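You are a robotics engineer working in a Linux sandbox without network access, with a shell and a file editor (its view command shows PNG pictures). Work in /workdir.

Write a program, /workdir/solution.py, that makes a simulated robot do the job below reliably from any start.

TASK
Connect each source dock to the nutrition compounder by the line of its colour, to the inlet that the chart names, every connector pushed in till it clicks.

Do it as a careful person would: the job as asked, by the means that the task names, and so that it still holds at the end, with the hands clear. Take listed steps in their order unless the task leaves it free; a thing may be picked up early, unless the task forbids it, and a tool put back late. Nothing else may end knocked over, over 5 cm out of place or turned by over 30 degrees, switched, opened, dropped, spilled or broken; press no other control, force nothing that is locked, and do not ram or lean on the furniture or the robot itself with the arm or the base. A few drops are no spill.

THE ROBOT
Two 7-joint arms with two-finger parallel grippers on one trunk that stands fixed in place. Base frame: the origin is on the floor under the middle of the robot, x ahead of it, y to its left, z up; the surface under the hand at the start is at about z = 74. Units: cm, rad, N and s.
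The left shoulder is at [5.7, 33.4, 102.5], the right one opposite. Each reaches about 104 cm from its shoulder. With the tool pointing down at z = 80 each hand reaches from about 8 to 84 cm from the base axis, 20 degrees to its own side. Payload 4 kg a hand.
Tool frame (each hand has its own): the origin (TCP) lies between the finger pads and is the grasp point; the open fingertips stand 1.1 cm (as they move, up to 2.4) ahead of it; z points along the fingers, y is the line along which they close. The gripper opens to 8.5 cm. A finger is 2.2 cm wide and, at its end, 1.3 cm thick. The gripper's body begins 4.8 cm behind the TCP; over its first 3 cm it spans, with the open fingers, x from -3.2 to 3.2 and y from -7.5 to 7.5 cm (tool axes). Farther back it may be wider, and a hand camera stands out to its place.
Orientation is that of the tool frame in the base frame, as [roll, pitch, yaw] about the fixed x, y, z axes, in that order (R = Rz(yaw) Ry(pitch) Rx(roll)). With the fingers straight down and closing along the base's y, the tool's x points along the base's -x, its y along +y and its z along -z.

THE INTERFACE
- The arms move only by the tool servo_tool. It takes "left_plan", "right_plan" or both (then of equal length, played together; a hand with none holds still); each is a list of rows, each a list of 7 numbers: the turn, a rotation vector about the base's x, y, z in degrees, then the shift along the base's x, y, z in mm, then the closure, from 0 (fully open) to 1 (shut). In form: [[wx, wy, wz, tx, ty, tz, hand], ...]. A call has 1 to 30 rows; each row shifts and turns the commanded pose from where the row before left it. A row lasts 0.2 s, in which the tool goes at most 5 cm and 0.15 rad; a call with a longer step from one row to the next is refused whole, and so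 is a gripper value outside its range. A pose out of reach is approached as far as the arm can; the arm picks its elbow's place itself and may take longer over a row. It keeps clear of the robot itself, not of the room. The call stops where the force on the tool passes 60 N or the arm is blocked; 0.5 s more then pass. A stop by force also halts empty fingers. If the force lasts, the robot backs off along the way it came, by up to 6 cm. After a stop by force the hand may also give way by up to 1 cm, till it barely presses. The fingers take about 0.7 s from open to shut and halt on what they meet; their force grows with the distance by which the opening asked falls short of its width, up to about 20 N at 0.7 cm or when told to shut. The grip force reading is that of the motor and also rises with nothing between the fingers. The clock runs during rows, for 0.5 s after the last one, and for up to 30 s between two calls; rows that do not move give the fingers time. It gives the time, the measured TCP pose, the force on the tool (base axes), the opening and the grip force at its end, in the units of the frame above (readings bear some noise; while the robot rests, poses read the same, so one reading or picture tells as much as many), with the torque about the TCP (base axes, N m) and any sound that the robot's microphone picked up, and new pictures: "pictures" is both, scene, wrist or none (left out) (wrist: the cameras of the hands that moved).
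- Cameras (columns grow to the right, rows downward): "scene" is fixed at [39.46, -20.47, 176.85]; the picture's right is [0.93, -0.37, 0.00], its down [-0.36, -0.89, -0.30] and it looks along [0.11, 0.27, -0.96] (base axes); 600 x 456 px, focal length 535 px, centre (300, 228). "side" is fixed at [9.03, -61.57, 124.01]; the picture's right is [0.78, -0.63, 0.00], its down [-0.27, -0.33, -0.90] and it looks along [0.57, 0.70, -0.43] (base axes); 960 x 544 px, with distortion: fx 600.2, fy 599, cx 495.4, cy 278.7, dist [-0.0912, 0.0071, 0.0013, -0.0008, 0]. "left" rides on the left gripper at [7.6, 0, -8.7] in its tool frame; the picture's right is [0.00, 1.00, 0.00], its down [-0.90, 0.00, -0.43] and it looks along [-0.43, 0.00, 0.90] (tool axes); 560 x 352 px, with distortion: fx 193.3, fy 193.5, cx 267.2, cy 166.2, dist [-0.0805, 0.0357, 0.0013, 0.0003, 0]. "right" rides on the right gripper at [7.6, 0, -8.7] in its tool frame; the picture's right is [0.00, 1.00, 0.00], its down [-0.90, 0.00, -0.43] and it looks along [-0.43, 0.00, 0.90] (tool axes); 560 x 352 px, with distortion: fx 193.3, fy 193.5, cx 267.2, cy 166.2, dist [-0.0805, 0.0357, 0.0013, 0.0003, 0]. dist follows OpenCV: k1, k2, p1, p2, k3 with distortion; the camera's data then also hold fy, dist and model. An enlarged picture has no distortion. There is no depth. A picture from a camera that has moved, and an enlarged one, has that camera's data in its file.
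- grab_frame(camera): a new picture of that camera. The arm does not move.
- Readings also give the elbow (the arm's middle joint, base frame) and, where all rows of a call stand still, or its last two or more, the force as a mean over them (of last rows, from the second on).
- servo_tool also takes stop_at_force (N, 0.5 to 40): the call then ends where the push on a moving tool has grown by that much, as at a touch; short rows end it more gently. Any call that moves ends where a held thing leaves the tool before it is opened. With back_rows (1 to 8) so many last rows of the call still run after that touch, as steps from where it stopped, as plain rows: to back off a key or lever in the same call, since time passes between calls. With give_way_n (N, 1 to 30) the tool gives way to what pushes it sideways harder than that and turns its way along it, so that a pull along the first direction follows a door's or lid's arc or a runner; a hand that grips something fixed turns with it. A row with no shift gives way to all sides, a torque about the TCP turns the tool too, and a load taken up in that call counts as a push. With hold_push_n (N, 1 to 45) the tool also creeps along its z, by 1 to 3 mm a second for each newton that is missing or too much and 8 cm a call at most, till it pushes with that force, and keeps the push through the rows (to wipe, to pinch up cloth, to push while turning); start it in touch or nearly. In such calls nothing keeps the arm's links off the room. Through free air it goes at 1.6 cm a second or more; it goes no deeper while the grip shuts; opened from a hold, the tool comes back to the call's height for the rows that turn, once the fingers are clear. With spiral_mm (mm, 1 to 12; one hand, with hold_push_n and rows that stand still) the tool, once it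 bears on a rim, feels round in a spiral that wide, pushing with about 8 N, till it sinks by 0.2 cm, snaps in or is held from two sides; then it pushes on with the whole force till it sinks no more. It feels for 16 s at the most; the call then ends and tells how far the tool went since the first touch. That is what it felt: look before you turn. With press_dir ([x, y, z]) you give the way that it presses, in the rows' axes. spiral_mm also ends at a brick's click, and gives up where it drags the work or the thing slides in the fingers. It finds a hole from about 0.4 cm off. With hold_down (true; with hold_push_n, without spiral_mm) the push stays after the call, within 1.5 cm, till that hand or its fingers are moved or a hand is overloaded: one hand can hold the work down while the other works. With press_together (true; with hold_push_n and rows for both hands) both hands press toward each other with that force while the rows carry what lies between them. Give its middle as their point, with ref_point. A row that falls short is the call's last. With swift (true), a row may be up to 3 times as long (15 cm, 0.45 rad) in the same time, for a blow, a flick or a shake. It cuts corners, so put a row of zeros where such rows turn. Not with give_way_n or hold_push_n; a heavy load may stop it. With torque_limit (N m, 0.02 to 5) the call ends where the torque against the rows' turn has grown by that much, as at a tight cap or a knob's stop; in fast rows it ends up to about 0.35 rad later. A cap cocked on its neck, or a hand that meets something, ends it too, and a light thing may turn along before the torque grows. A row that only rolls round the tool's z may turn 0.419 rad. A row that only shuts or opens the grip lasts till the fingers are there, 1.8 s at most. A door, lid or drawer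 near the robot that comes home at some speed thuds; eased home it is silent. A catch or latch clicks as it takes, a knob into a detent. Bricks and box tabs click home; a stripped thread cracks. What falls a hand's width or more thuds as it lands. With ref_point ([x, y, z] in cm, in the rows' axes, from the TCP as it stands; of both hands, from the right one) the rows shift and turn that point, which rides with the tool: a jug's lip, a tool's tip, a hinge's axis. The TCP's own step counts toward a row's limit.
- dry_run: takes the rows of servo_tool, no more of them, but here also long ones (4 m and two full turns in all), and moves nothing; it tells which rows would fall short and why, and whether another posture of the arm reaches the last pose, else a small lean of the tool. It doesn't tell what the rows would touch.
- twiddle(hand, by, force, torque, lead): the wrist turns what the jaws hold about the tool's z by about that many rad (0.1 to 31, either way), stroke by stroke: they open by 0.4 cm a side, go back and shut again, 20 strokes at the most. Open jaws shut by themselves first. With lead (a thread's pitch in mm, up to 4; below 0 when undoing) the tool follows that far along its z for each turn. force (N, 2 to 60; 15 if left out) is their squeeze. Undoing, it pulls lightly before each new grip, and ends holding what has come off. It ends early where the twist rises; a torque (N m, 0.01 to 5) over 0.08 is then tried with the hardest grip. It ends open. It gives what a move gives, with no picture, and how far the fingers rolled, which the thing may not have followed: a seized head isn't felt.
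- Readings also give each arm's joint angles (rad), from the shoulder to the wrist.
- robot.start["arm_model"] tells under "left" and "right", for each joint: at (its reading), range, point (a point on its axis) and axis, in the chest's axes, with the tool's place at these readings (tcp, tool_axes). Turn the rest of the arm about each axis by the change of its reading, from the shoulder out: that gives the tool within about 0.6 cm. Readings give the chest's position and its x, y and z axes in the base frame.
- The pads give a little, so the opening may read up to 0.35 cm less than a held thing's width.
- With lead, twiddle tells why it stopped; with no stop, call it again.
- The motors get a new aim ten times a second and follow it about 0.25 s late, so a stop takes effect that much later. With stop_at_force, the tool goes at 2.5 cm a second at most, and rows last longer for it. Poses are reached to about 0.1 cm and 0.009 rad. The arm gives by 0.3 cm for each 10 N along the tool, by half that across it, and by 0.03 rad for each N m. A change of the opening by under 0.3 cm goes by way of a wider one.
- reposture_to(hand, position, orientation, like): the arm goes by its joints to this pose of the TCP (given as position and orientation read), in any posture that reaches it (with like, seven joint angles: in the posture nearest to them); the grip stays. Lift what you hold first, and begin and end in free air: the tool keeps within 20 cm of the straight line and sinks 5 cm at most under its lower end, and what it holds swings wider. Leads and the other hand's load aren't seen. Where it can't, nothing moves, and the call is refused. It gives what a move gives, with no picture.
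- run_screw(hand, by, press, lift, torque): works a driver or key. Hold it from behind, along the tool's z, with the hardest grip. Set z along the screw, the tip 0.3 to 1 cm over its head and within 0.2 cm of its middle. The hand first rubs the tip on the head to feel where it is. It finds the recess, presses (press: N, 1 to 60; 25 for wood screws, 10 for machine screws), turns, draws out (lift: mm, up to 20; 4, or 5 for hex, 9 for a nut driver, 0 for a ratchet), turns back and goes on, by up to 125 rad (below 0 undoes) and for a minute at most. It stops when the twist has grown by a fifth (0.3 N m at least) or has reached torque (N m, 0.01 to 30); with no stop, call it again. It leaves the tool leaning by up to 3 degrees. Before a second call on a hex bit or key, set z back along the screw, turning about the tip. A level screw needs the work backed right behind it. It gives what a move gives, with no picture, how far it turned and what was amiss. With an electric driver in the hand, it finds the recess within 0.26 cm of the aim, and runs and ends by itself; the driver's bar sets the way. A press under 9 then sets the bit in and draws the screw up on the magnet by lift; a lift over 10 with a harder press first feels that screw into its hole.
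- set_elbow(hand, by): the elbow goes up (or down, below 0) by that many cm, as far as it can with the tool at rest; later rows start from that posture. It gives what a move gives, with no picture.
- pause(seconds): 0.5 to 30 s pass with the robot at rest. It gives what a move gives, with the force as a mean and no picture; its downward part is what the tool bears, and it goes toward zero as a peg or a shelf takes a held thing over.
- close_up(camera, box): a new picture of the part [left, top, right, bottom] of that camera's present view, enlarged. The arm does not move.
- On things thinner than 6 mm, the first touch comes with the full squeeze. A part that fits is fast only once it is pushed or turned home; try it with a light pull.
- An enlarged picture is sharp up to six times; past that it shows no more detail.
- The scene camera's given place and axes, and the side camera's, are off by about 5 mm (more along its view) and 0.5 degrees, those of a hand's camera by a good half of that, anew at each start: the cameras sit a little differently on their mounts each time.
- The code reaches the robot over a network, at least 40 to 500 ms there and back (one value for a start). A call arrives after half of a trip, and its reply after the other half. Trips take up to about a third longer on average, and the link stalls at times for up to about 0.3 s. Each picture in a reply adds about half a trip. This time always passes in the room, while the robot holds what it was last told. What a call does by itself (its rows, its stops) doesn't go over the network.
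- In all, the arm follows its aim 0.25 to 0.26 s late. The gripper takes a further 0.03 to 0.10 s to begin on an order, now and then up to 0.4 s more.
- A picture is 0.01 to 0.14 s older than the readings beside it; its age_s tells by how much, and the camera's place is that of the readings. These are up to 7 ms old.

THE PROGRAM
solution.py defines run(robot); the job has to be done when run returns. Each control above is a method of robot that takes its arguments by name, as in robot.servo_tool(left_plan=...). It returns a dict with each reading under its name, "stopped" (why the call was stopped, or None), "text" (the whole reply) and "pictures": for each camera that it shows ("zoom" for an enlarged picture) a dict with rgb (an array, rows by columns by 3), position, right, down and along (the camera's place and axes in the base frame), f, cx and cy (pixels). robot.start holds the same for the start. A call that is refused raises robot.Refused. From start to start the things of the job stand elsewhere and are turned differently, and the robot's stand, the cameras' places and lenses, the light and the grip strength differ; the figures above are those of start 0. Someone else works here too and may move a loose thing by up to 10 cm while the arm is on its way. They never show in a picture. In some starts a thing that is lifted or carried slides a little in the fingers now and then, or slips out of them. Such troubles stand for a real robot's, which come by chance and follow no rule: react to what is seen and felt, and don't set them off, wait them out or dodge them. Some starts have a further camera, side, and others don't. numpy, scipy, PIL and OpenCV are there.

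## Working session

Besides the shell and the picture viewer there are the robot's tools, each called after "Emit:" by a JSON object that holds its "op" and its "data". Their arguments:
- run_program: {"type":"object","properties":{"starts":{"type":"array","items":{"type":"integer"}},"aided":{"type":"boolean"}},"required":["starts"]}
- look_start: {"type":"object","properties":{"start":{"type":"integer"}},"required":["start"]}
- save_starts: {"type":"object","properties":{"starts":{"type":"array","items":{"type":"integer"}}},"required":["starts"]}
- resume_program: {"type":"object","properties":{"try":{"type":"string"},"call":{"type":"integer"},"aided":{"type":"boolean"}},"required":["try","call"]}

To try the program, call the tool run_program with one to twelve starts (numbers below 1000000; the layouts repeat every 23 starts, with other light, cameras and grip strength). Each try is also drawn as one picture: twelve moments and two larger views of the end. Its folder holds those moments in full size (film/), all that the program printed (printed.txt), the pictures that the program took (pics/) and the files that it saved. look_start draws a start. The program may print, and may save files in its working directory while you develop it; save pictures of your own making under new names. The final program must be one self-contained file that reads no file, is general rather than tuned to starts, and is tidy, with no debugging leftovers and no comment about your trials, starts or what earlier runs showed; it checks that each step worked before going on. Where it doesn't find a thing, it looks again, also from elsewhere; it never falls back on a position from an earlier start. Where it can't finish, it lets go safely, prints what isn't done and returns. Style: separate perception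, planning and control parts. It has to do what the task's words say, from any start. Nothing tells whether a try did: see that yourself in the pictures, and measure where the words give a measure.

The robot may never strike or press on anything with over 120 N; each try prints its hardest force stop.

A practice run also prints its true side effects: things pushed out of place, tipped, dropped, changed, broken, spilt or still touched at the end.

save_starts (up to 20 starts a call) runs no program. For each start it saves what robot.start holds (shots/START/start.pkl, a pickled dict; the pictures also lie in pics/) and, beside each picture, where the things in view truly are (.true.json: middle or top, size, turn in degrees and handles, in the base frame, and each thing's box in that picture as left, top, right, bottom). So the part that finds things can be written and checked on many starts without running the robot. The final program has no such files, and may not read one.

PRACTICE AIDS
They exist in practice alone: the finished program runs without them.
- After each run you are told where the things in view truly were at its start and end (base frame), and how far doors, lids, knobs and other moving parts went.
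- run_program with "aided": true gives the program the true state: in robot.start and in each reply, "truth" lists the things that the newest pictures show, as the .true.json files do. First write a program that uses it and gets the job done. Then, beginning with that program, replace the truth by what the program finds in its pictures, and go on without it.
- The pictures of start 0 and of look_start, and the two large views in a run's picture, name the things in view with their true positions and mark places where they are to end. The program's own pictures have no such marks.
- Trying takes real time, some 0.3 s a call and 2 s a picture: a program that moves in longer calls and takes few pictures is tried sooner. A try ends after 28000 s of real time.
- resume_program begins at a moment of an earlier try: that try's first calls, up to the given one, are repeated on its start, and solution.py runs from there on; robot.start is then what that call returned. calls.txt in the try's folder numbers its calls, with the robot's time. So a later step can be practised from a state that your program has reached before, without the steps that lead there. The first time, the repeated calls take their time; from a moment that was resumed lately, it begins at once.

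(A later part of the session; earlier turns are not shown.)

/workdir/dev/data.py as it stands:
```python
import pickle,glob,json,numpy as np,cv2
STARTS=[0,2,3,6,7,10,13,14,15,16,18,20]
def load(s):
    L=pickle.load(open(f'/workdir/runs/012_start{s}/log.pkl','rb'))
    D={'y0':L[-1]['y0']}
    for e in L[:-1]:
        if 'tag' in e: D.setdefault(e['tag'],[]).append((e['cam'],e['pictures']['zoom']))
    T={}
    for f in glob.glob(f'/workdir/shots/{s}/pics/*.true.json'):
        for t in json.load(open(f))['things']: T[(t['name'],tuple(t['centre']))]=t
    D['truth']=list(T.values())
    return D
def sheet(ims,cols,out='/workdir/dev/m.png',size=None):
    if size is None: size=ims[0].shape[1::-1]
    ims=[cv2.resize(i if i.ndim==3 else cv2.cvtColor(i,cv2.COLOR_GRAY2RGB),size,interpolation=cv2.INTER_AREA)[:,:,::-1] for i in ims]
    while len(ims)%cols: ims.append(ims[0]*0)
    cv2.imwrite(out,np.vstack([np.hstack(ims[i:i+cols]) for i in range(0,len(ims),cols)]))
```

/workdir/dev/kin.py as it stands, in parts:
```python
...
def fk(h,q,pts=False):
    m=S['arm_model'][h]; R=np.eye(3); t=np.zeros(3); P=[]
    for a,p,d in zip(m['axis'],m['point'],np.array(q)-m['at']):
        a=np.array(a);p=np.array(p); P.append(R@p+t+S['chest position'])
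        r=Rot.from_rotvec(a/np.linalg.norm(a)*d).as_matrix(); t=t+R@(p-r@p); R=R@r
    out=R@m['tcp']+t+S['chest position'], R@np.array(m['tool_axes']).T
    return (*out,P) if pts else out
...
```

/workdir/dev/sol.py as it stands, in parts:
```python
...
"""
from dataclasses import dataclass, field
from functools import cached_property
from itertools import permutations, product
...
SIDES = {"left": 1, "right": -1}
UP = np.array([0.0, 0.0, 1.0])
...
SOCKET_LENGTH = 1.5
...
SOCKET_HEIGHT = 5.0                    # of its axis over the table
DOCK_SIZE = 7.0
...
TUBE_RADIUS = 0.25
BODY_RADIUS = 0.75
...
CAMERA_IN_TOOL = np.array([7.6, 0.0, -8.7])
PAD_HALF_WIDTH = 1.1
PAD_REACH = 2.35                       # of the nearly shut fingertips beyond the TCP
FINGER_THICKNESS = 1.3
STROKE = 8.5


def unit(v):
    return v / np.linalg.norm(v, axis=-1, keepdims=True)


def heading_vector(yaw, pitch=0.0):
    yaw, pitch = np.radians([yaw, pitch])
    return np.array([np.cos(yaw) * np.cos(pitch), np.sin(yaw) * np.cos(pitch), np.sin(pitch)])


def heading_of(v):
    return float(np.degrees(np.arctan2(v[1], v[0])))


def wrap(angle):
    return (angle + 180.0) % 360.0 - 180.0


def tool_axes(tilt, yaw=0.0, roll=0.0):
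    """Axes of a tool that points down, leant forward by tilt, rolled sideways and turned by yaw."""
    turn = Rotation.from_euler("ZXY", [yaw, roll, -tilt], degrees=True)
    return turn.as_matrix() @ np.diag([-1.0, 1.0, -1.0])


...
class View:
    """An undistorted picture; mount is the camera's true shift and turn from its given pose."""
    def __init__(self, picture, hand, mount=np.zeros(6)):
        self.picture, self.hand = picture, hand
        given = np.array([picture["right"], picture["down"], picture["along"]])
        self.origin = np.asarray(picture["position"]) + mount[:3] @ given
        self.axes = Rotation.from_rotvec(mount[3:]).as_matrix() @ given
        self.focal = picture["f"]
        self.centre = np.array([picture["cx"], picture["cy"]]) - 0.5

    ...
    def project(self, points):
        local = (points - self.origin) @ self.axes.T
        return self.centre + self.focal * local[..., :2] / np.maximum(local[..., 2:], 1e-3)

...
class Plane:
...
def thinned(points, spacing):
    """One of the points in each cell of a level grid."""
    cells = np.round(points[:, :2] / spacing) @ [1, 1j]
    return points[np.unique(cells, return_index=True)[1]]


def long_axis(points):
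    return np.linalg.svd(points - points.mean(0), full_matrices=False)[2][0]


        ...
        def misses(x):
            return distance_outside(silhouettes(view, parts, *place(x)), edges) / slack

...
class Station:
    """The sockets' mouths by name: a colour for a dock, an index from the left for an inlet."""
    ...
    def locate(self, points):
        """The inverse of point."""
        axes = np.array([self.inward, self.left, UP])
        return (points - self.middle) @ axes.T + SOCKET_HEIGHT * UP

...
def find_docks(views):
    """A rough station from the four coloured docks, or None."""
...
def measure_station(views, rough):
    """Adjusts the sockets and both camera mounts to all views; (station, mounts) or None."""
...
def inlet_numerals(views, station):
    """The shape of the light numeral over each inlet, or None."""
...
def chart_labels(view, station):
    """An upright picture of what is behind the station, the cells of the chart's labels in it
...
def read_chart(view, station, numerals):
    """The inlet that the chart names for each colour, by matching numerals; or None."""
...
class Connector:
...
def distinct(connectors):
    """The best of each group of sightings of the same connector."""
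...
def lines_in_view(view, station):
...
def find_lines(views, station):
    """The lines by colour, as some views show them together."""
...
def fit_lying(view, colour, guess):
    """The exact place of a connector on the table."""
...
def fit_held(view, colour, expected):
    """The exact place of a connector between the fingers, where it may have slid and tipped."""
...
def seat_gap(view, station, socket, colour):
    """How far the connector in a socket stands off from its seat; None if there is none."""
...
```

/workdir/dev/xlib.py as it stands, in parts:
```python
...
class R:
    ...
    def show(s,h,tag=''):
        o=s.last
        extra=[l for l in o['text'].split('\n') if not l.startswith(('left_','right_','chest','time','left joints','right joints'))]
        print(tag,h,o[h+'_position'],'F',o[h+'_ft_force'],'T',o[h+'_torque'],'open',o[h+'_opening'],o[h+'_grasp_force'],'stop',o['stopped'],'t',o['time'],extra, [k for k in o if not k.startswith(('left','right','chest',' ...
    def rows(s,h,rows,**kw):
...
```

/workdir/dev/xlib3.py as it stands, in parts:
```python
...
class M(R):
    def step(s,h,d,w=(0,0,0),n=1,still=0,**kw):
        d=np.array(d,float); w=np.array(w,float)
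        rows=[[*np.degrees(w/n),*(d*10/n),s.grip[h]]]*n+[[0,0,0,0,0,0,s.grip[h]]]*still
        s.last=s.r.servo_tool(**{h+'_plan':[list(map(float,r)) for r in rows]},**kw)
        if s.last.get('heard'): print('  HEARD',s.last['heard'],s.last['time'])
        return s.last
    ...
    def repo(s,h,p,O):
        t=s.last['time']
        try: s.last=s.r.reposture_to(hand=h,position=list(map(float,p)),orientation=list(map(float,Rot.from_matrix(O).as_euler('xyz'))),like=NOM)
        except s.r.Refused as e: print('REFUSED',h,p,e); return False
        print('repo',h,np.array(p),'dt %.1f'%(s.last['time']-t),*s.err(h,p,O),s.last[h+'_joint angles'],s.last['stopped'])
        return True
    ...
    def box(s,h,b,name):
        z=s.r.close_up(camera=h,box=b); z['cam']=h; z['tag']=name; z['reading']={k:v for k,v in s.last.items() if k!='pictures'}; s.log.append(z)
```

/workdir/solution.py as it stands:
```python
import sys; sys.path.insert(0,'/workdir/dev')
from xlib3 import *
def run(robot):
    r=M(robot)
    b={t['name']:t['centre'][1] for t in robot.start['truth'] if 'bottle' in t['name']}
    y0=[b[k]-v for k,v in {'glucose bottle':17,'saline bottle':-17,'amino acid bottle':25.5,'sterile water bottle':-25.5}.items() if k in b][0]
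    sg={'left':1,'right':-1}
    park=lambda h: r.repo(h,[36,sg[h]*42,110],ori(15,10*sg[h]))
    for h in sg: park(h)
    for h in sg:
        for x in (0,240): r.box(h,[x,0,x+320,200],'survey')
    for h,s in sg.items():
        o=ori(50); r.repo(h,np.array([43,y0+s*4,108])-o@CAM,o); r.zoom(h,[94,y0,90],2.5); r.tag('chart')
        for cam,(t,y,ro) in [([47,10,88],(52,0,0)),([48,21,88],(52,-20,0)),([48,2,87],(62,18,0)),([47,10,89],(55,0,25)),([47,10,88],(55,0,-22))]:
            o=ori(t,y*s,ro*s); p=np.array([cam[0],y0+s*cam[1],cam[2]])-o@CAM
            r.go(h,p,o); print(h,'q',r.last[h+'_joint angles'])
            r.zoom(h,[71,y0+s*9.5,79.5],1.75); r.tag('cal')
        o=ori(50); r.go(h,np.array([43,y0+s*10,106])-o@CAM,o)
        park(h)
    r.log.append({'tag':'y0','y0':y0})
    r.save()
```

```bash
cd /workdir; cat > src/e_planning.py <<'E'
# ---------------------------------------------------------------------------------------------
# Planning
# ---------------------------------------------------------------------------------------------

EASY_POSTURE = np.array([-0.26, 0.8, -0.8, 1.7, 1.0, 1.1, 1.3])
JOINT_MARGIN = 0.1
GRIP_TILT = 18.0
GRIP_BACK = 2.25                       # of the TCP behind a held connector's shoulder
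HOVER = 11.0                           # from where the hand takes a close look
LANES = (28.0, 51.0)                   # distance from the middle, for inner and outer docks
LANE_END = -39.0                       # where the bend of a laid-out line lies
HANG = 23.5                            # lift that takes a line held at its bend off the table
CLEAR_OF_STATION = -20.0
FINGER_ROOM = 2.7                      # needed beside a tube


@dataclass
class Pose:
    position: np.ndarray
    axes: np.ndarray

    def shifted(self, shift):
        return Pose(self.position + shift, self.axes)

    def backed(self, distance):
        return self.shifted(-distance * self.axes[:, 2])

    def way_to(self, other):
        """The shift and the rotation vector that lead to another pose."""
        return other.position - self.position, Rotation.from_matrix(other.axes @ self.axes.T).as_rotvec()


def camera_pose(place, axes):
    """The tool's pose that puts its camera at a place."""
    return Pose(place - axes @ CAMERA_IN_TOOL, axes)


@dataclass
class Hold:
    """How a connector sits in the hand: its shoulder in the tool's axes, and the tilt that levels it."""
    shoulder: np.ndarray
    tilt: float

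    @classmethod
    def intended(cls):
        axes = tool_axes(GRIP_TILT)
        rise = -axes[2] @ [PAD_HALF_WIDTH, 0, PAD_REACH] - BODY_RADIUS
        return cls(np.array([GRIP_BACK, 0, -rise]) @ axes, GRIP_TILT)

    @classmethod
    def measured(cls, pose, connector):
        tilt = np.degrees(np.arcsin(connector.axis @ pose.axes[:, 2]))
        return cls((connector.shoulder - pose.position) @ pose.axes, tilt)

    def pose(self, shoulder, yaw):
        axes = tool_axes(self.tilt, yaw)
        return Pose(shoulder - axes @ self.shoulder, axes)

    def connector(self, pose):
        return Connector(pose.position + pose.axes @ self.shoulder, pose.axes @ tool_axes(self.tilt)[0])

    def fits_socket(self):
        """Whether the fingers stay behind the shoulder, and the hand off the bottles."""
        ahead = tool_axes(self.tilt)[0] @ (self.shoulder - [-PAD_HALF_WIDTH, 0, PAD_REACH])
        return ahead > 0.1 and 8 < self.tilt < 35


def grasp_pose(connector):
    return Hold.intended().pose(connector.shoulder, heading_of(connector.axis))


class Reach:
    """What one arm can reach, by the model of its joints."""

    def __init__(self, start, hand):
        self.model = {name: np.array(value) for name, value in start["arm_model"][hand].items()}
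        self.chest = Pose(np.array(start["chest position"]), np.array(start["chest axes"]).T)
        self.limits = self.model["range"].T + [[JOINT_MARGIN], [-JOINT_MARGIN]]
        shoulder, elbow, wrist = self.model["point"][[1, 3, 5]]
        self.shoulder = self.chest.position + self.chest.axes @ shoulder
        self.arm_length = np.linalg.norm(elbow - shoulder) + np.linalg.norm(wrist - elbow)
        self.hand_length = np.linalg.norm(self.model["tcp"] - wrist)

    def tool_pose(self, joints):
        shift, turn = self.chest.position, self.chest.axes
        for axis, point, angle in zip(self.model["axis"], self.model["point"], joints - self.model["at"]):
            step = cv2.Rodrigues(axis * angle)[0]
            shift, turn = shift + turn @ (point - step @ point), turn @ step
        return Pose(shift + turn @ self.model["tcp"], turn @ self.model["tool_axes"].T)

    def posture(self, pose, near):
        """Joint angles for a pose, near to the given ones; None if it is out of reach."""
        if np.linalg.norm(pose.backed(self.hand_length).position - self.shoulder) > 0.97 * self.arm_length:
            return None

        def errors(joints):
            tool = self.tool_pose(joints)
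            return np.concatenate([5 * (tool.position - pose.position),
                                   100 * (tool.axes - pose.axes).ravel(), joints - near])

        fit = least_squares(errors, near, bounds=self.limits, ftol=1e-3, max_nfev=40)
        return fit.x if np.abs(fit.fun[:12]).max() < 1 else None

    def follow(self, poses):
        """The posture to begin a path in and the least room to a joint's limit on it, or None."""
        joints, room = EASY_POSTURE, np.inf
        for pose in reversed(poses):
            joints = self.posture(pose, joints)
            if joints is None:
                return None
            room = min(room, np.abs(joints - self.limits).min())
        return joints, room

    def drawn_in(self, pose):
        """The pose, moved level towards the shoulder if the arm would have to stretch for it."""
        arm = pose.backed(self.hand_length).position - self.shoulder
        level = arm - arm[2] * UP
        excess = np.linalg.norm(level) - np.sqrt(max((0.95 * self.arm_length) ** 2 - arm[2] ** 2, 0))
        return pose.shifted(-max(excess, 0) * unit(level))


@dataclass
class Shift:
    """Carrying a line by its tube; path begins with the grip."""
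    colour: str
    hand: str
    posture: np.ndarray
    path: list
    anchored: bool = False


@dataclass
class Plug:
    """Taking a connector from the table, or from the socket that it is stuck in, and seating it."""
    colour: str
    hand: str
    posture: np.ndarray
    connector: Connector
    socket: object
    stuck: bool = False


def distances(points, others):
    return cKDTree(others).query(points)[0] if len(others) else np.full(len(points), np.inf)


def other_points(lines, colour):
    return np.vstack([line.points for name, line in lines.items() if name != colour])


def tube_at(points, near):
    """The middle and the heading of the piece of tube around a point."""
    piece = points[np.linalg.norm(points - near, axis=1) < 1.5]
    return piece.mean(0), heading_of(long_axis(piece))


def tube_grips(lines, colour, wish):
    """Places to grip a tube as (cost, point, heading), by wish and by room for the fingers."""
    line = lines[colour]
    points = thinned(line.points, 0.7)
    points = points[distances(points, [one.middle for one in line.connectors]) > 5.0]
    if len(points) < 10:
        return []
    costs = wish(points) + 12 * np.maximum(0, FINGER_ROOM - distances(points, other_points(lines, colour)))
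    grips = []
    for index in np.argsort(costs):
        if len(grips) < 6 and all(np.linalg.norm(points[index] - grip[1]) > 3 for grip in grips):
            grips.append((costs[index], *tube_at(line.points, points[index])))
    return grips


def room_for_fingers(lines, colour, connector):
    """Whether no other line lies where the fingers would take this connector."""
    offsets = other_points(lines, colour) - connector.middle
    along, across = offsets @ connector.axis, offsets @ np.cross(UP, connector.axis)
    return np.sum((np.abs(along) < 1.8) & (np.abs(across) < 3.0)) < 3


class Planner:
    """Keeps track of the sockets and chooses the next step from where the lines lie."""

    def __init__(self, station, chart, reaches):
        self.station, self.reaches = station, reaches
        inner_first = sorted(HUES, key=lambda colour: abs(station.lateral(colour)))
        self.ends = {colour: (chart[colour], colour) for colour in inner_first}
        self.lanes = {colour: np.sign(station.lateral(colour)) * LANES[rank // 2]
                      for rank, colour in enumerate(inner_first)}
        self.seated = set()
        self.stuck = {}
        self.shifts, self.misses = Counter(), Counter()

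    def open_ends(self, colour):
        return [socket for socket in self.ends[colour] if socket not in self.seated]

    def next_step(self, lines):
        return next(filter(None, self.options(lines)), None)

    def options(self, lines):
        """The steps worth trying, best first; None for one that cannot be done."""
        for colour in self.ends:
            for socket in self.stuck.keys() & self.ends[colour]:
                yield self.plan_reseat(colour, socket)
        loose = [colour for colour in self.ends if len(self.open_ends(colour)) == 2]
        for colour in self.ends:
            if len(self.open_ends(colour)) == 1:
                yield self.plan_plug(colour, lines)
                yield self.plan_tug(colour, lines)
        yield self.plan_lay_out([colour for colour in loose if not self.in_lane(colour, lines)], lines)
        for colour in loose:
            yield self.plan_plug(colour, lines)
            yield self.plan_lay_out([colour], lines)

    def clear_of_station(self, pose):
        """Whether the hand in this pose and above it keeps off the station and its plugs."""
        body = np.vstack([at.position + GRIPPER @ pose.axes.T for at in (pose, pose.backed(HOVER))])
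        inward, left, height = self.station.locate(body).T
        front = np.where(height < DOCK_SIZE, 0, SOCKET_LENGTH) - 0.3
        for socket in self.seated:
            front[(np.abs(left - self.station.lateral(socket)) < 1.6) & (height < DOCK_SIZE)] = -6
        return not np.any((inward > front) & (np.abs(left) < self.station.half_width + 0.7))

    def set_back(self, point, inward=CLEAR_OF_STATION):
        """The point, moved away from the station if it is nearer to it than inward."""
        return point + min(0, inward - self.station.locate(point)[0]) * self.station.inward

    def lane_yaw(self, lateral):
        """Lines far to the side point outward, which suits the wrist."""
        return self.station.yaw + np.sign(lateral) * np.interp(abs(lateral), LANES, (0, 17))

    def rest_place(self, colour):
        """A free place and heading for a line's end that the line reaches from both its sockets."""
        side = np.sign(self.lanes[colour])
        lateral = self.station.lateral(self.ends[colour][0]) + side * (15 + 3 * (self.shifts[colour] % 2))
        return self.station.point(-22, lateral, 0), self.station.yaw + 25 * side

    def in_lane(self, colour, lines):
        """Whether a loose line lies apart in its lane; less is asked each time it has been moved."""
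        line, lane, leeway = lines[colour], self.lanes[colour], 1.3 ** self.shifts[colour]
        if self.shifts[colour] > 3:
            return True
        if len(line.connectors) < 2 or np.sum(distances(line.points, other_points(lines, colour)) < 1.0) > 3:
            return False
        places = self.station.locate(np.array([one.middle for one in line.connectors]))
        turns = [wrap(heading_of(one.axis) - self.lane_yaw(lane)) for one in line.connectors]
        return (places[:, 0].max() < -13 and abs(places[:, 1].mean() - lane) < 7 * leeway
                and np.abs(turns).max() < 35 * leeway)

    def plan_carry(self, colour, hand, point, heading, turn, places):
        """Gripping a tube and taking it through places, turning it between the first two; or None."""
        reach, plans = self.reaches[hand], []
        places = [places[0], (places[0] + places[1]) / 2, *places[1:]]
        for yaw in (heading, heading + 180):
            grip = Pose(point + (PAD_REACH - TUBE_RADIUS) * UP, tool_axes(0, yaw))
            path = [grip] + [reach.drawn_in(Pose(place + PAD_REACH * UP, tool_axes(0, yaw + min(i / 2, 1) * turn)))
                             for i, place in enumerate(places)]
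            way = self.clear_of_station(grip) and reach.follow(path[:4] + path[-1:])
            if way:
                plans.append((way[1], Shift(colour, hand, way[0], path)))
        return max(plans, key=lambda plan: plan[0])[1] if plans else None

    def plan_lay_out(self, colours, lines):
        """Lifting one of these loose lines by its bend, and laying it down in or towards its lane."""
        choices = []
        for colour in colours:
            line, lane = lines[colour], self.lanes[colour]
            ends = [one.middle for one in line.connectors] or [self.station.middle]
            grips = tube_grips(lines, colour, lambda points: np.ptp(gaps := distances(points, ends)) + gaps.min() - gaps)
            others = self.station.locate(other_points(lines, colour))
            for lateral in (lane, *np.sign(lane) * np.array([12, 0, -12])):
                crowded = np.sum((others[:, 0] < -18) & (np.abs(others[:, 1] - lateral) < 9)) > 10
                cost = 5 * line.covered + 8 * crowded + abs(lateral - lane) / 3 + 2 * self.shifts[colour]
                choices += [(cost + grip[0], colour, lateral, *grip[1:]) for grip in grips]
        for _, colour, lateral, point, heading in sorted(choices, key=lambda choice: choice[0]):
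            yaw, bend = self.lane_yaw(lateral), self.station.point(LANE_END, lateral, 0)
            lifted = self.set_back(point + 0.8 * (lines[colour].points.mean(0) - point)) + HANG * UP
            descent = [bend + (HANG - 1.5) * (1 - np.sin(angle)) * heading_vector(yaw)
                       + (HANG * np.cos(angle) + 0.4) * UP for angle in np.radians([0, 25, 50, 70, 90])]
            turn = wrap(2 * (yaw + 90 - heading)) / 2
            for hand in sorted(SIDES, key=lambda hand: -SIDES[hand] * bend[1]):
                if self.reaches[hand].posture(Pose(descent[0] + PAD_REACH * UP, tool_axes(0, 90 * SIDES[hand])), EASY_POSTURE) is None:
                    continue
                step = self.plan_carry(colour, hand, point, heading, turn, [lifted, *descent])
                if step:
                    return step
        return None

    def plan_tug(self, colour, lines):
        """Bringing the free end of a half connected line to its rest place by the tube."""
        ends = [one.middle for one in lines[colour].connectors[:1]]
        anchor = next(self.station.sockets[end] for end in self.ends[colour] if end in self.seated)
        place, yaw = self.rest_place(colour)

        def wish(points):
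            return distances(points, ends) if ends else -distances(points, [anchor])

        for _, point, heading in tube_grips(lines, colour, wish):
            outward = ends[0] - point if ends else point - anchor
            heading += 180 * (heading_vector(heading) @ outward < 0)
            places = [self.set_back(point, -10) + 8 * UP, place + 4 * heading_vector(yaw) + 8 * UP, place + 0.4 * UP]
            for turn, hand in product((wrap(yaw - heading), 0), sorted(SIDES, key=lambda hand: -SIDES[hand] * point[1])):
                step = self.plan_carry(colour, hand, point, heading, turn, places)
                if step:
                    return replace(step, anchored=True)
        return None

    def plan_plug(self, colour, lines):
        """Seating the loose connector nearest to the line's next socket, if it can be taken."""
        socket = self.open_ends(colour)[0]
        mouth = self.station.sockets[socket]
        connectors = lines[colour].connectors[:len(self.open_ends(colour))]
        if not connectors or self.misses[colour] >= 2:
            return None
        connector = min(connectors, key=lambda one: abs((one.middle - mouth) @ self.station.left))
        if not room_for_fingers(lines, colour, connector) or not self.clear_of_station(grasp_pose(connector)):
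            return None
        return self.plan_hand(colour, connector, socket)

    def plan_reseat(self, colour, socket):
        shoulder = self.station.sockets[socket] - self.stuck[socket] * self.station.inward
        step = self.plan_hand(colour, Connector(shoulder, self.station.inward), socket)
        return step and replace(step, stuck=True)

    def plan_hand(self, colour, connector, socket):
        """The plug step for the hand that does it with most ease, or None."""
        seat = Connector(self.station.sockets[socket], self.station.inward)
        halfway = Connector((connector.shoulder + seat.shoulder) / 2, connector.axis + seat.axis)
        path = [grasp_pose(one) for one in (connector, halfway, seat)]
        ways = {hand: reach.follow(path) for hand, reach in self.reaches.items()}
        hand = max((hand for hand in ways if ways[hand]), key=lambda hand: ways[hand][1], default=None)
        return hand and Plug(colour, hand, ways[hand][0], connector, socket)


E
cat > src/f_control.py <<'E'
# ---------------------------------------------------------------------------------------------
# Control
# ---------------------------------------------------------------------------------------------

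CONNECTOR_GAP, TUBE_GAP = 2.7, 1.9     # between the fingers as they go down
TOUCH_FORCE = 4.0
TUG_FORCE = 6.0                        # below what pulls a seated connector out
RIM_FORCE, SEAT_FORCE = 9.0, 19.0      # the hardest push outside and inside a socket
ARM_STIFFNESS = 30.0                   # N/cm
MAX_ROWS = 30


class Setback(Exception):
    """A step did not work out."""


class Rig:
    """The robot, its latest readings and the sounds that it has heard."""

    def __init__(self, robot):
        self.robot = robot
        self.readings = dict(robot.start)
        self.sounds = ""

    def call(self, control, **arguments):
        try:
            reply = getattr(self.robot, control)(**arguments)
        except self.robot.Refused as refusal:
            raise Setback(f"{control} was refused: {refusal}") from refusal
        self.readings.update(reply)
        self.sounds += str(reply.get("heard") or "")
        return reply

    def heard(self, sound):
        """Whether this sound has been heard since it was last asked for."""
        found, self.sounds = sound in self.sounds, self.sounds.replace(sound, "")
        return found


class Arm:
    """One arm with its gripper and its camera."""

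    def __init__(self, rig, hand):
        self.rig, self.hand, self.side = rig, hand, SIDES[hand]
        self.closure = 0.0
        self.mount = np.zeros(6)
        self.first_picture, self.first_pose = rig.readings["pictures"][hand], self.pose

    def reading(self, name):
        return np.array(self.rig.readings[f"{self.hand}_{name}"])

    @property
    def pose(self):
        return Pose(self.reading("position"), Rotation.from_euler("xyz", self.reading("orientation")).as_matrix())

    @property
    def holding(self):
        return self.closure == 1.0 and self.reading("opening") > 0.2

    def row(self, shift=np.zeros(3), turn=np.zeros(3)):
        return [*np.degrees(turn).tolist(), *(10 * shift).tolist(), self.closure]

    def play(self, rows, **options):
        """Runs the rows; returns why they were stopped, or None."""
        for first in range(0, len(rows), MAX_ROWS):
            plan = {f"{self.hand}_plan": rows[first:first + MAX_ROWS]}
            stopped = self.rig.call("servo_tool", **plan, **options)["stopped"]
            if stopped:
                return stopped
        return None

    def rows_through(self, poses):
        rows, stride = [], 2.5 if self.closure == 1.0 else 4.0
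        for start, end in zip([self.pose, *poses], poses):
            shift, turn = start.way_to(end)
            count = int(max(np.linalg.norm(shift) / stride, np.linalg.norm(turn) / 0.12)) + 1
            rows += [self.row(shift / count, turn / count)] * count
        return rows

    def move(self, *poses, within=1.0, rest=0, **options):
        """Goes through the poses in straight lines, to end within so many cm of the last."""
        was_holding = self.holding
        for _ in range(4):
            stopped = self.play(self.rows_through(poses) + [self.row()] * rest, **options)
            if stopped or was_holding != self.holding:
                raise Setback(f"the {self.hand} hand was stopped: {stopped or 'it lost its hold'}")
            poses = poses[-1:]
            shift, turn = self.pose.way_to(poses[0])
            error = max(np.linalg.norm(shift), 10 * np.linalg.norm(turn))
            if error < within:
                return
        if error > within + 0.3:
            raise Setback(f"the {self.hand} hand fell short by {error:.1f} cm")

    def travel(self, pose, posture=EASY_POSTURE):
        """Goes by the joints to a pose high over the table."""
        orientation = Rotation.from_matrix(pose.axes).as_euler("xyz")
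        try:
            self.rig.call("reposture_to", hand=self.hand, position=pose.position.tolist(),
                          orientation=orientation.tolist(), like=posture.tolist())
        except Setback:
            self.move(pose, within=3.0)

    def set_gap(self, gap):
        """Opens the fingers to a width; zero shuts them on what is there."""
        self.closure = 1.0 - gap / STROKE
        self.play([self.row()])

    def take(self, pose, width):
        """Feels down to the table in a pose and shuts the fingers on a thing of this width."""
        self.move(pose.shifted(1.6 * UP), within=0.12)
        self.play(self.rows_through([pose.shifted(-0.4 * UP)]), stop_at_force=TOUCH_FORCE)
        if self.pose.position[2] > pose.position[2] + 0.4:
            raise Setback("a finger came down on something")
        self.grip(width)

    def grip(self, width):
        self.set_gap(0.0)
        if not width - 0.3 < self.reading("opening") < width + 0.15:
            opening = self.reading("opening")
            self.set_gap(CONNECTOR_GAP)
            raise Setback(f"the fingers shut to {opening:.2f} cm on what should be {width} cm wide")

    def push_home(self, seat, direction):
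        """Pushes a held connector towards its seat, giving way sideways; whether it clicked."""
        self.rig.heard("snap")
        for _ in range(30):
            way, turn = self.pose.way_to(seat)
            force = self.reading("ft_force")
            short, resistance = way @ direction, -force @ direction
            if self.rig.heard("snap"):
                self.play([self.row(0.15 * direction), self.row()])
                return True
            if resistance > (RIM_FORCE if short > 0.9 else SEAT_FORCE) or short < -0.9 or not self.holding:
                return False
            sideways = way + force / ARM_STIFFNESS
            sideways -= sideways @ direction * direction
            advance = 0.3 if short > 1.4 and resistance < 2 else 0.18
            self.play([self.row(sideways + advance * direction, 0.7 * turn), self.row(), self.row()])
        return False

    def ease_off(self, direction):
        """Takes back the push along a direction."""
        resistance = -self.reading("ft_force") @ direction
        self.play([self.row(-np.clip(resistance / 22, 0, 0.7) * direction)])

    def look(self, box):
        picture = self.rig.call("close_up", camera=self.hand, box=[int(edge) for edge in box])
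        return View(picture["pictures"]["zoom"], self.hand, self.mount)

    def look_at(self, point, magnification):
        in_tool = (point - self.pose.position) @ self.pose.axes
        pixel = View(self.first_picture, self.hand).project(self.first_pose.position + self.first_pose.axes @ in_tool)
        size = np.array(self.first_picture["rgb"].shape[1::-1])
        half = size / magnification / 2
        pixel = np.clip(pixel, half, size - half)
        return self.look([*pixel - half, *pixel + half])

    def look_around(self):
        """Two overlapping pictures of all that the gripper does not hide."""
        size = np.tile(self.first_picture["rgb"].shape[1::-1], 2)
        return [self.look(size * box) for box in ((0, 0, 0.64, 0.64), (0.36, 0, 1, 0.64))]


E
cat > src/g_job.py <<'E'
# ---------------------------------------------------------------------------------------------
# The job
# ---------------------------------------------------------------------------------------------

# Poses of the left tool as (x, y, z, tilt, yaw); those of the right one are their mirror images.
LOOKOUTS = ((36, 30, 110, 36, -15), (34, 38, 114, 30, -20), (42, 22, 112, 40, -5))
SURVEYS = ((36, 40, 110, 15, 0), (33, 32, 114, 6, 0), (44, 46, 112, 18, 0))
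ASIDE = (30, 60, 110, 15, 30)
# Places of the left camera before the station as (inward, left, height, tilt, yaw, roll).
CHART_VIEW = (-28, 4, 34, 50, 0, 0)
SOCKET_VIEWS = ((-24, 10, 14, 52, 0, 0), (-23, 21, 14, 52, -20, 0), (-23, 2, 13, 62, 18, 0),
                (-24, 10, 15, 55, 0, 25), (-24, 10, 14, 55, 0, -22))
SEAT_VIEW = (-15, 14, 30, 18, 0, 0)
# Changes of place for looking again, and of aim as (left, up) for pushing again.
OTHER_PLACES = ((0, 0, 0), (-2, 3, 2), (-1, -2, 4))
OTHER_AIMS = ((0, 0), (0, 0), (0, 0.2), (0, -0.2))
TRAVEL_HEIGHT = 30.0
SEATED_GAP = 0.35
MAX_STEPS = 60


class Job:
    def __init__(self, robot):
        self.rig = Rig(robot)
        self.arms = {hand: Arm(self.rig, hand) for hand in SIDES}
        self.reaches = {hand: Reach(robot.start, hand) for hand in SIDES}
        self.station = self.planner = None

    def run(self):
        """Does the job and returns what is left undone."""
        self.station = self.find_station()
        chart = self.study_station()
        self.planner = Planner(self.station, chart, self.reaches)
        setbacks = 0
        for _ in range(MAX_STEPS):
            try:
                if self.rig.heard("pop"):
                    self.inspect(popped=True)
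                if not self.undone():
                    self.inspect()
                    if not self.undone():
                        break
                self.do_next_step(SURVEYS[setbacks % len(SURVEYS)])
                setbacks = 0
            except Setback as setback:
                print(f"Looking again, as {setback}.")
                setbacks += 1
                self.let_go()
        return self.undone()

    def undone(self):
        return [f"the {colour} line is not seated in "
                + ("its dock" if socket == colour else f"inlet {socket + 1}")
                for colour in HUES for socket in self.planner.open_ends(colour)]

    def do_next_step(self, survey):
        self.park(survey)
        lines = find_lines([view for arm in self.arms.values() for view in arm.look_around()], self.station)
        step = self.planner.next_step(lines)
        if step is None:
            self.inspect()
            raise Setback("no line was found that can be taken")
        arm = self.arms[step.hand]
        if isinstance(step, Shift):
            self.shift(arm, step)
        else:
            self.plug(arm, step)
        self.rise(arm)

    # Getting about

    def park(self, where):
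        for arm in self.arms.values():
            self.park_arm(arm, where)

    def park_arm(self, arm, where):
        x, y, z, tilt, yaw = where
        pose = Pose(np.array([x, arm.side * y, z], float), tool_axes(tilt, arm.side * yaw))
        if np.linalg.norm(pose.position - arm.pose.position) > 1:
            arm.travel(pose)

    def above(self, arm, pose):
        """The pose from which this one is reached, and to which the hand returns."""
        position = pose.position + (TRAVEL_HEIGHT - self.station.locate(pose.position)[2]) * UP
        position += min(0, CLEAR_OF_STATION - self.station.locate(position)[0]) * self.station.inward
        return self.reaches[arm.hand].drawn_in(Pose(position, pose.axes))

    def approach(self, arm, pose, posture, gap, working_at):
        """Brings a hand down to a pose; the other steps aside if the work is on its half."""
        if min(arm.side * point[1] for point in working_at) < 5:
            self.park_arm(next(other for other in self.arms.values() if other is not arm), ASIDE)
        arm.travel(self.above(arm, pose), posture)
        arm.closure = 1.0 - gap / STROKE
        arm.move(pose, rest=1)

    def rise(self, arm):
        if self.station.locate(arm.pose.position)[2] < TRAVEL_HEIGHT - 3:
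            clear = self.reaches[arm.hand].drawn_in(arm.pose.backed(7))
            arm.move(clear, self.above(arm, clear), within=4.0)

    def let_go(self):
        """Lowers whatever is held to the table, and lifts the hands clear."""
        for arm in self.arms.values():
            with suppress(Setback):
                if arm.holding:
                    over = self.planner.set_back(arm.pose.position, -12)
                    arm.move(Pose(over, arm.pose.axes), stop_at_force=TUG_FORCE)
                    height = self.station.locate(over)[2] - PAD_REACH - 1.0
                    arm.move(arm.pose.shifted(-height * UP), stop_at_force=TOUCH_FORCE)
            with suppress(Setback):
                if arm.closure == 1.0:
                    arm.set_gap(CONNECTOR_GAP)
                self.rise(arm)

    def viewpoint(self, arm, view, change=(0, 0, 0)):
        inward, left, height = np.add(view[:3], change)
        tilt, yaw, roll = view[3:]
        axes = tool_axes(tilt, self.station.yaw + arm.side * yaw, arm.side * roll)
        return camera_pose(self.station.point(inward, arm.side * left, height), axes)

    # Learning the station

    def find_station(self):
        for lookout in LOOKOUTS:
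            self.park(lookout)
            views = [arm.look_at(arm.pose.position, 1) for arm in self.arms.values()]
            station = find_docks(views)
            if station:
                return station
        raise Setback("the docks were not found")

    def study_station(self):
        """Measures the sockets and the cameras' mounts, and returns what the chart says."""
        for change in OTHER_PLACES:
            self.park(SURVEYS[0])
            chart_views, socket_views = zip(*[self.picture_station(arm, change) for arm in self.arms.values()])
            socket_views = sum(socket_views, [])
            measured = measure_station(socket_views, self.station)
            if measured is None:
                continue
            self.station, mounts = measured
            for hand, arm in self.arms.items():
                arm.mount = mounts[hand]
            socket_views = [View(view.picture, view.hand, mounts[view.hand]) for view in socket_views]
            numerals = inlet_numerals(socket_views, self.station)
            if numerals is None:
                continue
            charts = [chart for view in chart_views if (chart := read_chart(view, self.station, numerals))]
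            if charts and all(chart == charts[0] for chart in charts):
                return charts[0]
        raise Setback("the sockets could not be measured or the chart not be read")

    def picture_station(self, arm, change):
        """One hand's view of the chart and its views of the sockets."""
        station = self.station
        arm.mount = np.zeros(6)
        arm.travel(self.viewpoint(arm, CHART_VIEW, change))
        chart_view = arm.look_at(station.point(23, 0, 16), 2.5)
        labels = chart_labels(chart_view, station)
        if labels:
            chart_view = arm.look_at(labels[2], 4.5)
        socket_views = []
        for view in SOCKET_VIEWS:
            arm.move(self.viewpoint(arm, view, change), rest=2)
            socket_views.append(arm.look_at(station.point(0, arm.side * 9.5, SOCKET_HEIGHT), 1.75))
        arm.move(self.viewpoint(arm, CHART_VIEW, (0, 6, -2)))
        self.park_arm(arm, SURVEYS[0])
        return chart_view, socket_views

    # Moving lines

    def shift(self, arm, step):
        grip, *path = step.path
        self.planner.shifts[step.colour] += 1
        self.planner.misses[step.colour] = 0
        hover = self.reaches[arm.hand].drawn_in(grip.backed(HOVER))
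        self.approach(arm, hover, step.posture, TUBE_GAP, [pose.position for pose in step.path])
        planned = grip.position - (PAD_REACH - TUBE_RADIUS) * UP
        points = thinned(lines_in_view(arm.look_at(planned, 2), self.station)[step.colour].points, 0.1)
        if np.sum(distances(points, [planned]) < 2.0) < 20:
            raise Setback(f"the {step.colour} line is no longer where it was")
        point, heading = tube_at(points, points[distances(points, [planned]).argmin()])
        yaw = heading_of(-grip.axes[:, 0])
        arm.take(Pose(grip.position + point - planned, tool_axes(0, yaw + wrap(2 * (heading - yaw)) / 2)), 2 * TUBE_RADIUS)
        options = {"stop_at_force": TUG_FORCE} if step.anchored else {}
        arm.move(arm.pose.shifted(3 * UP), *path[:3], rest=3, within=3.0, **options)
        arm.move(*path[3:], **options)
        arm.set_gap(CONNECTOR_GAP)

    def plug(self, arm, step):
        self.planner.misses[step.colour] += 1
        mouth = self.station.sockets[step.socket]
        hover = self.reaches[arm.hand].drawn_in(grasp_pose(step.connector).backed(HOVER))
        self.approach(arm, hover, step.posture, CONNECTOR_GAP, [hover.position, mouth])
        if step.stuck:
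            self.draw_out(arm, step)
        else:
            self.pick_up(arm, step)
        for left, up in OTHER_AIMS:
            hold = self.measure_hold(arm, step)
            if not hold.fits_socket():
                break
            if self.insert(arm, hold, mouth + left * self.station.left + up * UP):
                self.planner.seated.add(step.socket)
                self.planner.misses[step.colour] = 0
                return
        self.put_down(arm, step.colour)
        raise Setback(f"the {step.colour} connector has to be gripped anew")

    def pick_up(self, arm, step):
        view = arm.look_at(step.connector.middle, 2)
        lines = lines_in_view(view, self.station)
        near = [one for one in distinct(lines[step.colour].connectors)
                if np.linalg.norm(one.middle - step.connector.middle) < 3]
        if not near:
            raise Setback(f"the {step.colour} connector is no longer where it was")
        connector = fit_lying(view, step.colour, near[0])
        pose = grasp_pose(connector)
        if not (room_for_fingers(lines, step.colour, connector) and self.planner.clear_of_station(pose)):
            raise Setback(f"there is no room to take the {step.colour} connector")
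        arm.take(pose, 2 * BODY_RADIUS)
        lifted = self.reaches[arm.hand].drawn_in(arm.pose.backed(9))
        arm.move(lifted, Pose(self.planner.set_back(lifted.position, -14), lifted.axes), within=3.0)

    def draw_out(self, arm, step):
        """Takes a connector out of the socket that it is not seated in."""
        del self.planner.stuck[step.socket]
        pose = grasp_pose(step.connector)
        arm.move(pose.backed(4), within=0.15)
        arm.move(pose, stop_at_force=TOUCH_FORCE)
        arm.grip(2 * BODY_RADIUS)
        self.back_out(arm)

    def back_out(self, arm):
        out = arm.pose.shifted(-3 * self.station.inward)
        arm.move(out, out.shifted(2.5 * UP))
        self.rig.heard("pop")

    def measure_hold(self, arm, step):
        """Looks at the held connector where only the table is behind it."""
        intended, station = Hold.intended(), self.station
        pose = intended.pose(station.point(-13, 0.65 * station.lateral(step.socket), 7.5), station.yaw)
        arm.move(pose.shifted(max(0, arm.pose.position[2] - pose.position[2]) * UP), pose, rest=1)
        expected = intended.connector(arm.pose)
        return Hold.measured(arm.pose, fit_held(arm.look_at(expected.middle, 6), step.colour, expected))

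    def insert(self, arm, hold, mouth):
        """Pushes the held connector into a socket; lets go if it clicks, else comes back with it."""
        inward = self.station.inward
        seat = hold.pose(mouth, self.station.yaw)
        arm.move(seat.shifted(-3 * inward + 2.5 * UP), seat.shifted(-2 * inward), within=0.15)
        clicked = arm.push_home(seat, inward)
        if not arm.holding:
            self.rig.sounds += "pop"
            raise Setback("the connector slipped out of the fingers")
        arm.ease_off(inward)
        if clicked:
            arm.set_gap(CONNECTOR_GAP)
        else:
            self.back_out(arm)
        return clicked

    def put_down(self, arm, colour):
        place, yaw = self.planner.rest_place(colour)
        pose = Hold.intended().pose(place + 4 * heading_vector(yaw) + 1.5 * UP, yaw)
        arm.move(pose.shifted(7 * UP))
        arm.move(pose, stop_at_force=TOUCH_FORCE)
        arm.set_gap(CONNECTOR_GAP)

    # Checking

    def inspect(self, popped=False):
        """Looks at every socket; after a pop, the worst one counts as unseated in any case."""
        planner, station, gaps = self.planner, self.station, {}
        self.park(SURVEYS[0])
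        for arm in self.arms.values():
            pose = self.viewpoint(arm, SEAT_VIEW)
            arm.travel(self.above(arm, pose))
            arm.move(pose, rest=2)
            view = arm.look_at(station.point(0, arm.side * SEAT_VIEW[1], SOCKET_HEIGHT), 2.5)
            arm.move(self.above(arm, pose))
            self.park_arm(arm, SURVEYS[0])
            gaps.update({socket: seat_gap(view, station, socket, colour) for colour in HUES
                         for socket in planner.ends[colour] if arm.side * station.lateral(socket) > 0})
        gaps = {socket: gap for socket, gap in gaps.items() if gap is not None}
        seated = {socket for socket in planner.seated if gaps.get(socket, np.inf) < SEATED_GAP}
        if popped and seated and seated == planner.seated == gaps.keys():
            seated.remove(max(seated, key=gaps.get))
        planner.seated = seated
        planner.stuck = {socket: max(gap, 0) for socket, gap in gaps.items() if socket not in seated}


def run(robot):
    job = Job(robot)
    try:
        undone = job.run()
    except Setback as setback:
        undone = [f"no line is connected, as {setback}"]
    for item in undone:
        print(f"Not done: {item}.")
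    if not undone:
        print("All eight connectors have clicked in.")
E
python - <<'E'
s=open('src/a_head.py').read()
s=s.replace("from dataclasses import dataclass, field\n","from collections import Counter\nfrom contextlib import suppress\nfrom dataclasses import dataclass, replace\n")
s=s.replace("FINGER_THICKNESS = 1.3\n","")
s=s.replace("STROKE = 8.5\n","""STROKE = 8.5
# Points on the outside of the half open gripper, from slices (least x, most x, half width, z).
GRIPPER = np.array([(x, y, z) for *xs, half_width, z in
                    ((-1.1, 1.1, 2.7, 2.35), (-1.1, 1.1, 2.7, 0.0), (-1.4, 1.4, 4.5, -2.0),
                     (-2.0, 2.0, 7.5, -3.7), (-5.5, 9.8, 4.5, -8.6))
                    for x in xs for y in np.linspace(-half_width, half_width, 7)])
""")
open('src/a_head.py','w').write(s)
E
cat > dev/tail.py <<'E'


# ======== development wrapper ========
import pickle as _pk, time as _tm, traceback as _tb
_LOG = None; _DATA = []; _RIG = []
def _log(*a):
    global _LOG
    if _LOG is None: _LOG = open('dbg.txt', 'w')
    t = _RIG[0].readings.get('time') if _RIG else 0
    print('%6.1f' % t, *a, file=_LOG); _LOG.flush()
np.set_printoptions(precision=2, suppress=True, linewidth=200)
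def _truth(colour=None):
    if 'truth' not in _RIG[0].robot.start: return None
    T = _RIG[0].robot.grab_frame(camera='scene')['truth']
    return [t for t in T if colour is None or t['name'] == colour + ' connector']
def _wrap(owner, name, after):
    f = owner[name] if isinstance(owner, dict) else getattr(owner, name)
    def g(*a, **k):
        t = _tm.process_time(); r = f(*a, **k); after(r, _tm.process_time() - t, *a, **k); return r
    if isinstance(owner, dict): owner[name] = g
    else: setattr(owner, name, g)
_G = globals()
def _call(r, dt, rig, control, **k):
    if not _RIG: _RIG.append(rig)
    _RIG[0].n = getattr(_RIG[0], 'n', 0) + 1
    if control == 'close_up':
        _RIG[0].truth = r.get('truth'); _log('  #%d zoom' % _RIG[0].n, k); return
    h = k.get('hand') or ('left' if 'left_plan' in k else 'right')
    _log('  #%d' % _RIG[0].n, control[:5], h[0], len(k.get(h + '_plan', [])), r[h + '_position'], 'F', r[h + '_ft_force'], 'o', r[h + '_opening'], 'q', np.array(r[h + '_joint angles']), r['stopped'] or '', r.get('heard') or '')
_wrap(Rig, 'call', _call)
def _keep(kind, **k): _DATA.append(dict(kind=kind, t=_RIG[0].readings['time'], **k))
def _v(view): return (view.picture, view.hand, getattr(view, '_m', np.zeros(6)))
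_vi = View.__init__
def _vinit(self, picture, hand, mount=np.zeros(6)): _vi(self, picture, hand, mount); self._m = mount
View.__init__ = _vinit
_wrap(_G, 'find_docks', lambda r, dt, views: (_log('DOCKS', r and (r.middle, r.yaw)), _keep('docks', views=[_v(v) for v in views])))
_wrap(_G, 'measure_station', lambda r, dt, views, rough: (_log('STATION %.1fs' % dt, r and (r[0].sockets, r[1])), _keep('cal', views=[_v(v) for v in views], rough=rough.sockets, sockets=r and r[0].sockets)))
_wrap(_G, 'read_chart', lambda r, dt, view, st, n: (_log('CHART', r), _keep('chart', view=_v(view), numerals=n, result=r)))
def _lines(r, dt, views, st):
    _log('LINES %.1fs' % dt, *['%s%s' % (c[0] + '*' * l.covered, [(*st.locate(n.middle)[:2].round().astype(int).tolist(), round(heading_of(n.axis))) for n in l.connectors]) for c, l in r.items()])
    _keep('lines', views=[_v(v) for v in views], lines={c: (l.points.astype('f4'), [(n.shoulder, n.axis) for n in l.connectors], l.covered) for c, l in r.items()})
_wrap(_G, 'find_lines', _lines)
def _step(r, dt, pl, lines):
    st = pl.station
    d = None if r is None else (st.locate(r.path[0].position), st.locate(r.path[-1].position), r.anchored) if isinstance(r, Shift) else (st.locate(r.connector.shoulder), r.socket, r.stuck)
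    _log('STEP %.1fs' % dt, r and (type(r).__name__, r.colour, r.hand), d); _DATA[-1]['step'] = r and (type(r).__name__, r.colour, r.hand, d); _DATA[-1]['seated'] = set(pl.seated)
_wrap(Planner, 'next_step', _step)
def _cmp(n, colour):
    T = [t for t in (getattr(_RIG[0], 'truth', None) or []) if t['name'] == colour + ' connector']
    if not T: return None, ''
    c = n.shoulder - 0.95 * n.axis; t = min(T, key=lambda t: np.linalg.norm(t['centre'] - c))
    return t, ('ERR', c - t['centre'], 'yaw %.1f' % wrap(heading_of(n.axis) - t['yaw'] - 90), 'pitch %.1f true %.0f' % (np.degrees(np.arcsin(n.axis[2])), t['tilt'] - 90))
def _fit(kind):
    def f(r, dt, view, colour, guess):
        t, e = _cmp(r, colour)
        _log(kind.upper(), colour, 'met %.2f' % r.score, 'moved', r.shoulder - guess.shoulder, 'pitch %.1f' % np.degrees(np.arcsin(r.axis[2])), *e)
        _keep(kind, view=_v(view), colour=colour, guess=(guess.shoulder, guess.axis), result=(r.shoulder, r.axis, r.score), truth=t)
    return f
_wrap(_G, 'fit_lying', _fit('lying')); _wrap(_G, 'fit_held', _fit('held'))
_wrap(_G, 'seat_gap', lambda r, dt, view, st, socket, colour: (_log('GAP', socket, colour, r and round(r, 2)), _keep('gap', view=_v(view), socket=socket, colour=colour, result=r)))
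_wrap(Arm, 'push_home', lambda r, dt, arm, seat, d: _log('PUSH', r, 'left to go', seat.position - arm.pose.position))
_si = Setback.__init__
Setback.__init__ = lambda self, *a: (_si(self, *a), _log('SETBACK', *a))[0]
_run = run
def run(robot):
    try: _run(robot)
    except Exception: _log(_tb.format_exc()); raise
    finally: _pk.dump(_DATA, open('data.pkl', 'wb'))
E
cat > dev/build.sh <<'E'
cd /workdir; cat src/[a-z]_*.py > dev/sol.py
if [ "$1" = dev ]; then cat dev/sol.py dev/tail.py > solution.py; fi
if [ "$1" = final ]; then cp dev/sol.py solution.py; fi
E
sh dev/build.sh dev; cat > dev/t8.py <<'E'
from data import *; from sol import *; import time
np.set_printoptions(precision=1,suppress=True,linewidth=170)
for s in STARTS:
    D=load(s); so,m=pickle.load(open(f'cal{s}.pkl','rb')); st=Station(so); S=pickle.load(open(f'../shots/{s}/start.pkl','rb'))
    L=find_lines([View(p,h,m[h]) for h,p in D['survey']],st)
    P=Planner(st,dict(yellow=1,red=2,green=0,blue=3),{h:Reach(S,h) for h in SIDES})
    o=[]; t=time.time()
    r=P.next_step(L); o.append(f'{D["y0"]:.0f} first {r.colour} {time.time()-t:.1f}s')
    for c in HUES:
        r=P.plan_lay_out([c],L)
        o.append(f'{c[0]}{"+" if P.in_lane(c,L) else ""} '+(f'{r.hand[0]}{st.locate(r.path[0].position)[:2]}>{st.locate(r.path[-1].position)[1]:.0f} q7 {r.posture[6]:.1f}' if r else 'None'))
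    print(s,' | '.join(o),'%.1fs'%(time.time()-t))
h=Hold.intended(); print(h,h.fits_socket(),h.pose(np.zeros(3),0).position,h.connector(h.pose(np.zeros(3),30)),Hold.measured(h.pose(np.zeros(3),30),h.connector(h.pose(np.zeros(3),30))))
E
cd dev; python t8.py
```

```text
0 5 first red 0.6s | r l[-27.9  24.1]>28 q7 -0.1 | y l[-21.2   6.5]>51 q7 0.6 | g+ r[-31.8 -30.8]>-28 q7 0.6 | b r[-30.2  12.8]>-51 q7 -0.0 3.3s
2 -5 first green 0.4s | r l[-27.9   9.4]>28 q7 -0.5 | y l[-19.4 -12.4]>51 q7 0.3 | g r[-26.7 -35.7]>-28 q7 0.9 | b r[-20.8  11.7]>-51 q7 0.3 3.6s
3 -10 first red 0.5s | r l[-23.4  26.7]>28 q7 0.2 | y l[-20.6 -10.5]>51 q7 0.3 | g r[-23.1 -11.1]>-28 q7 0.7 | b r[-22.7   8.6]>-51 q7 0.5 2.8s
6 0 first green 1.3s | r l[-26.2  38.5]>28 q7 1.3 | y l[-19.4 -11.7]>51 q7 0.3 | g r[-22.6  -8.6]>-28 q7 -0.1 | b r[-19.5  18.6]>-51 q7 0.5 4.1s
7 -5 first red 0.8s | r l[-20.5  41.4]>28 q7 1.4 | y l[-26.8  -9.3]>51 q7 -0.3 | g r[-23.7 -27. ]>-28 q7 0.8 | b r[-28.    7.2]>-51 q7 -0.1 4.0s
10 -10 first green 0.4s | r l[-22.3  22.1]>28 q7 0.1 | y l[-24.4  -5.1]>51 q7 0.7 | g r[-26.7 -26.4]>-28 q7 1.2 | b r[-28.3  11.7]>-51 q7 0.1 2.3s
13 5 first green 0.8s | r l[-34.6  18.7]>28 q7 0.1 | y l[-27.4  -4.7]>51 q7 -0.1 | g r[-11.9 -36.1]>-28 q7 1.4 | b r[-22.2  14.3]>-51 q7 0.0 3.9s
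14 -10 first yellow 1.3s | r l[-30.4  20.2]>28 q7 0.3 | y l[-25.5 -13.9]>51 q7 0.5 | g r[-25.4 -36.5]>-28 q7 1.3 | b r[-21.9  18. ]>-51 q7 0.1 4.4s
15 10 first red 0.4s | r l[-25.   37.8]>28 q7 1.4 | y l[-21.5  -0.1]>51 q7 -0.7 | g r[-18.3 -37.7]>-28 q7 1.4 | b r[-22.6   3.3]>-51 q7 -0.4 2.8s
16 5 first green 1.3s | r l[-20.7  11. ]>28 q7 -0.3 | y l[-21.   -4.9]>51 q7 0.6 | g r[-10.  -40.1]>-28 q7 1.7 | b r[-22.9  10.9]>-51 q7 1.0 4.4s
18 -5 first green 0.5s | r l[-30.6  12.3]>28 q7 -0.0 | y l[-31.3  -5.5]>51 q7 0.1 | g r[-20.6 -44.9]>-28 q7 1.6 | b r[-18.6  14.8]>-51 q7 0.6 3.1s
20 -10 first green 0.5s | r l[-22.3  28.4]>28 q7 0.2 | y l[-30.   -5.1]>51 q7 -0.1 | g r[-32.6 -37.8]>-28 q7 1.5 | b r[-20.7   8.2]>-51 q7 0.2 3.0s
Hold(shoulder=array([-1.6,  0. ,  2.4]), tilt=18.0) True [-2.3  0.   1.8] Connector(shoulder=array([0., 0., 0.]), axis=array([0.9, 0.5, 0. ]), score=0.0) Hold(shoulder=array([-1.6,  0. ,  2.4]), tilt=np.float64(18.000000000000004))
```

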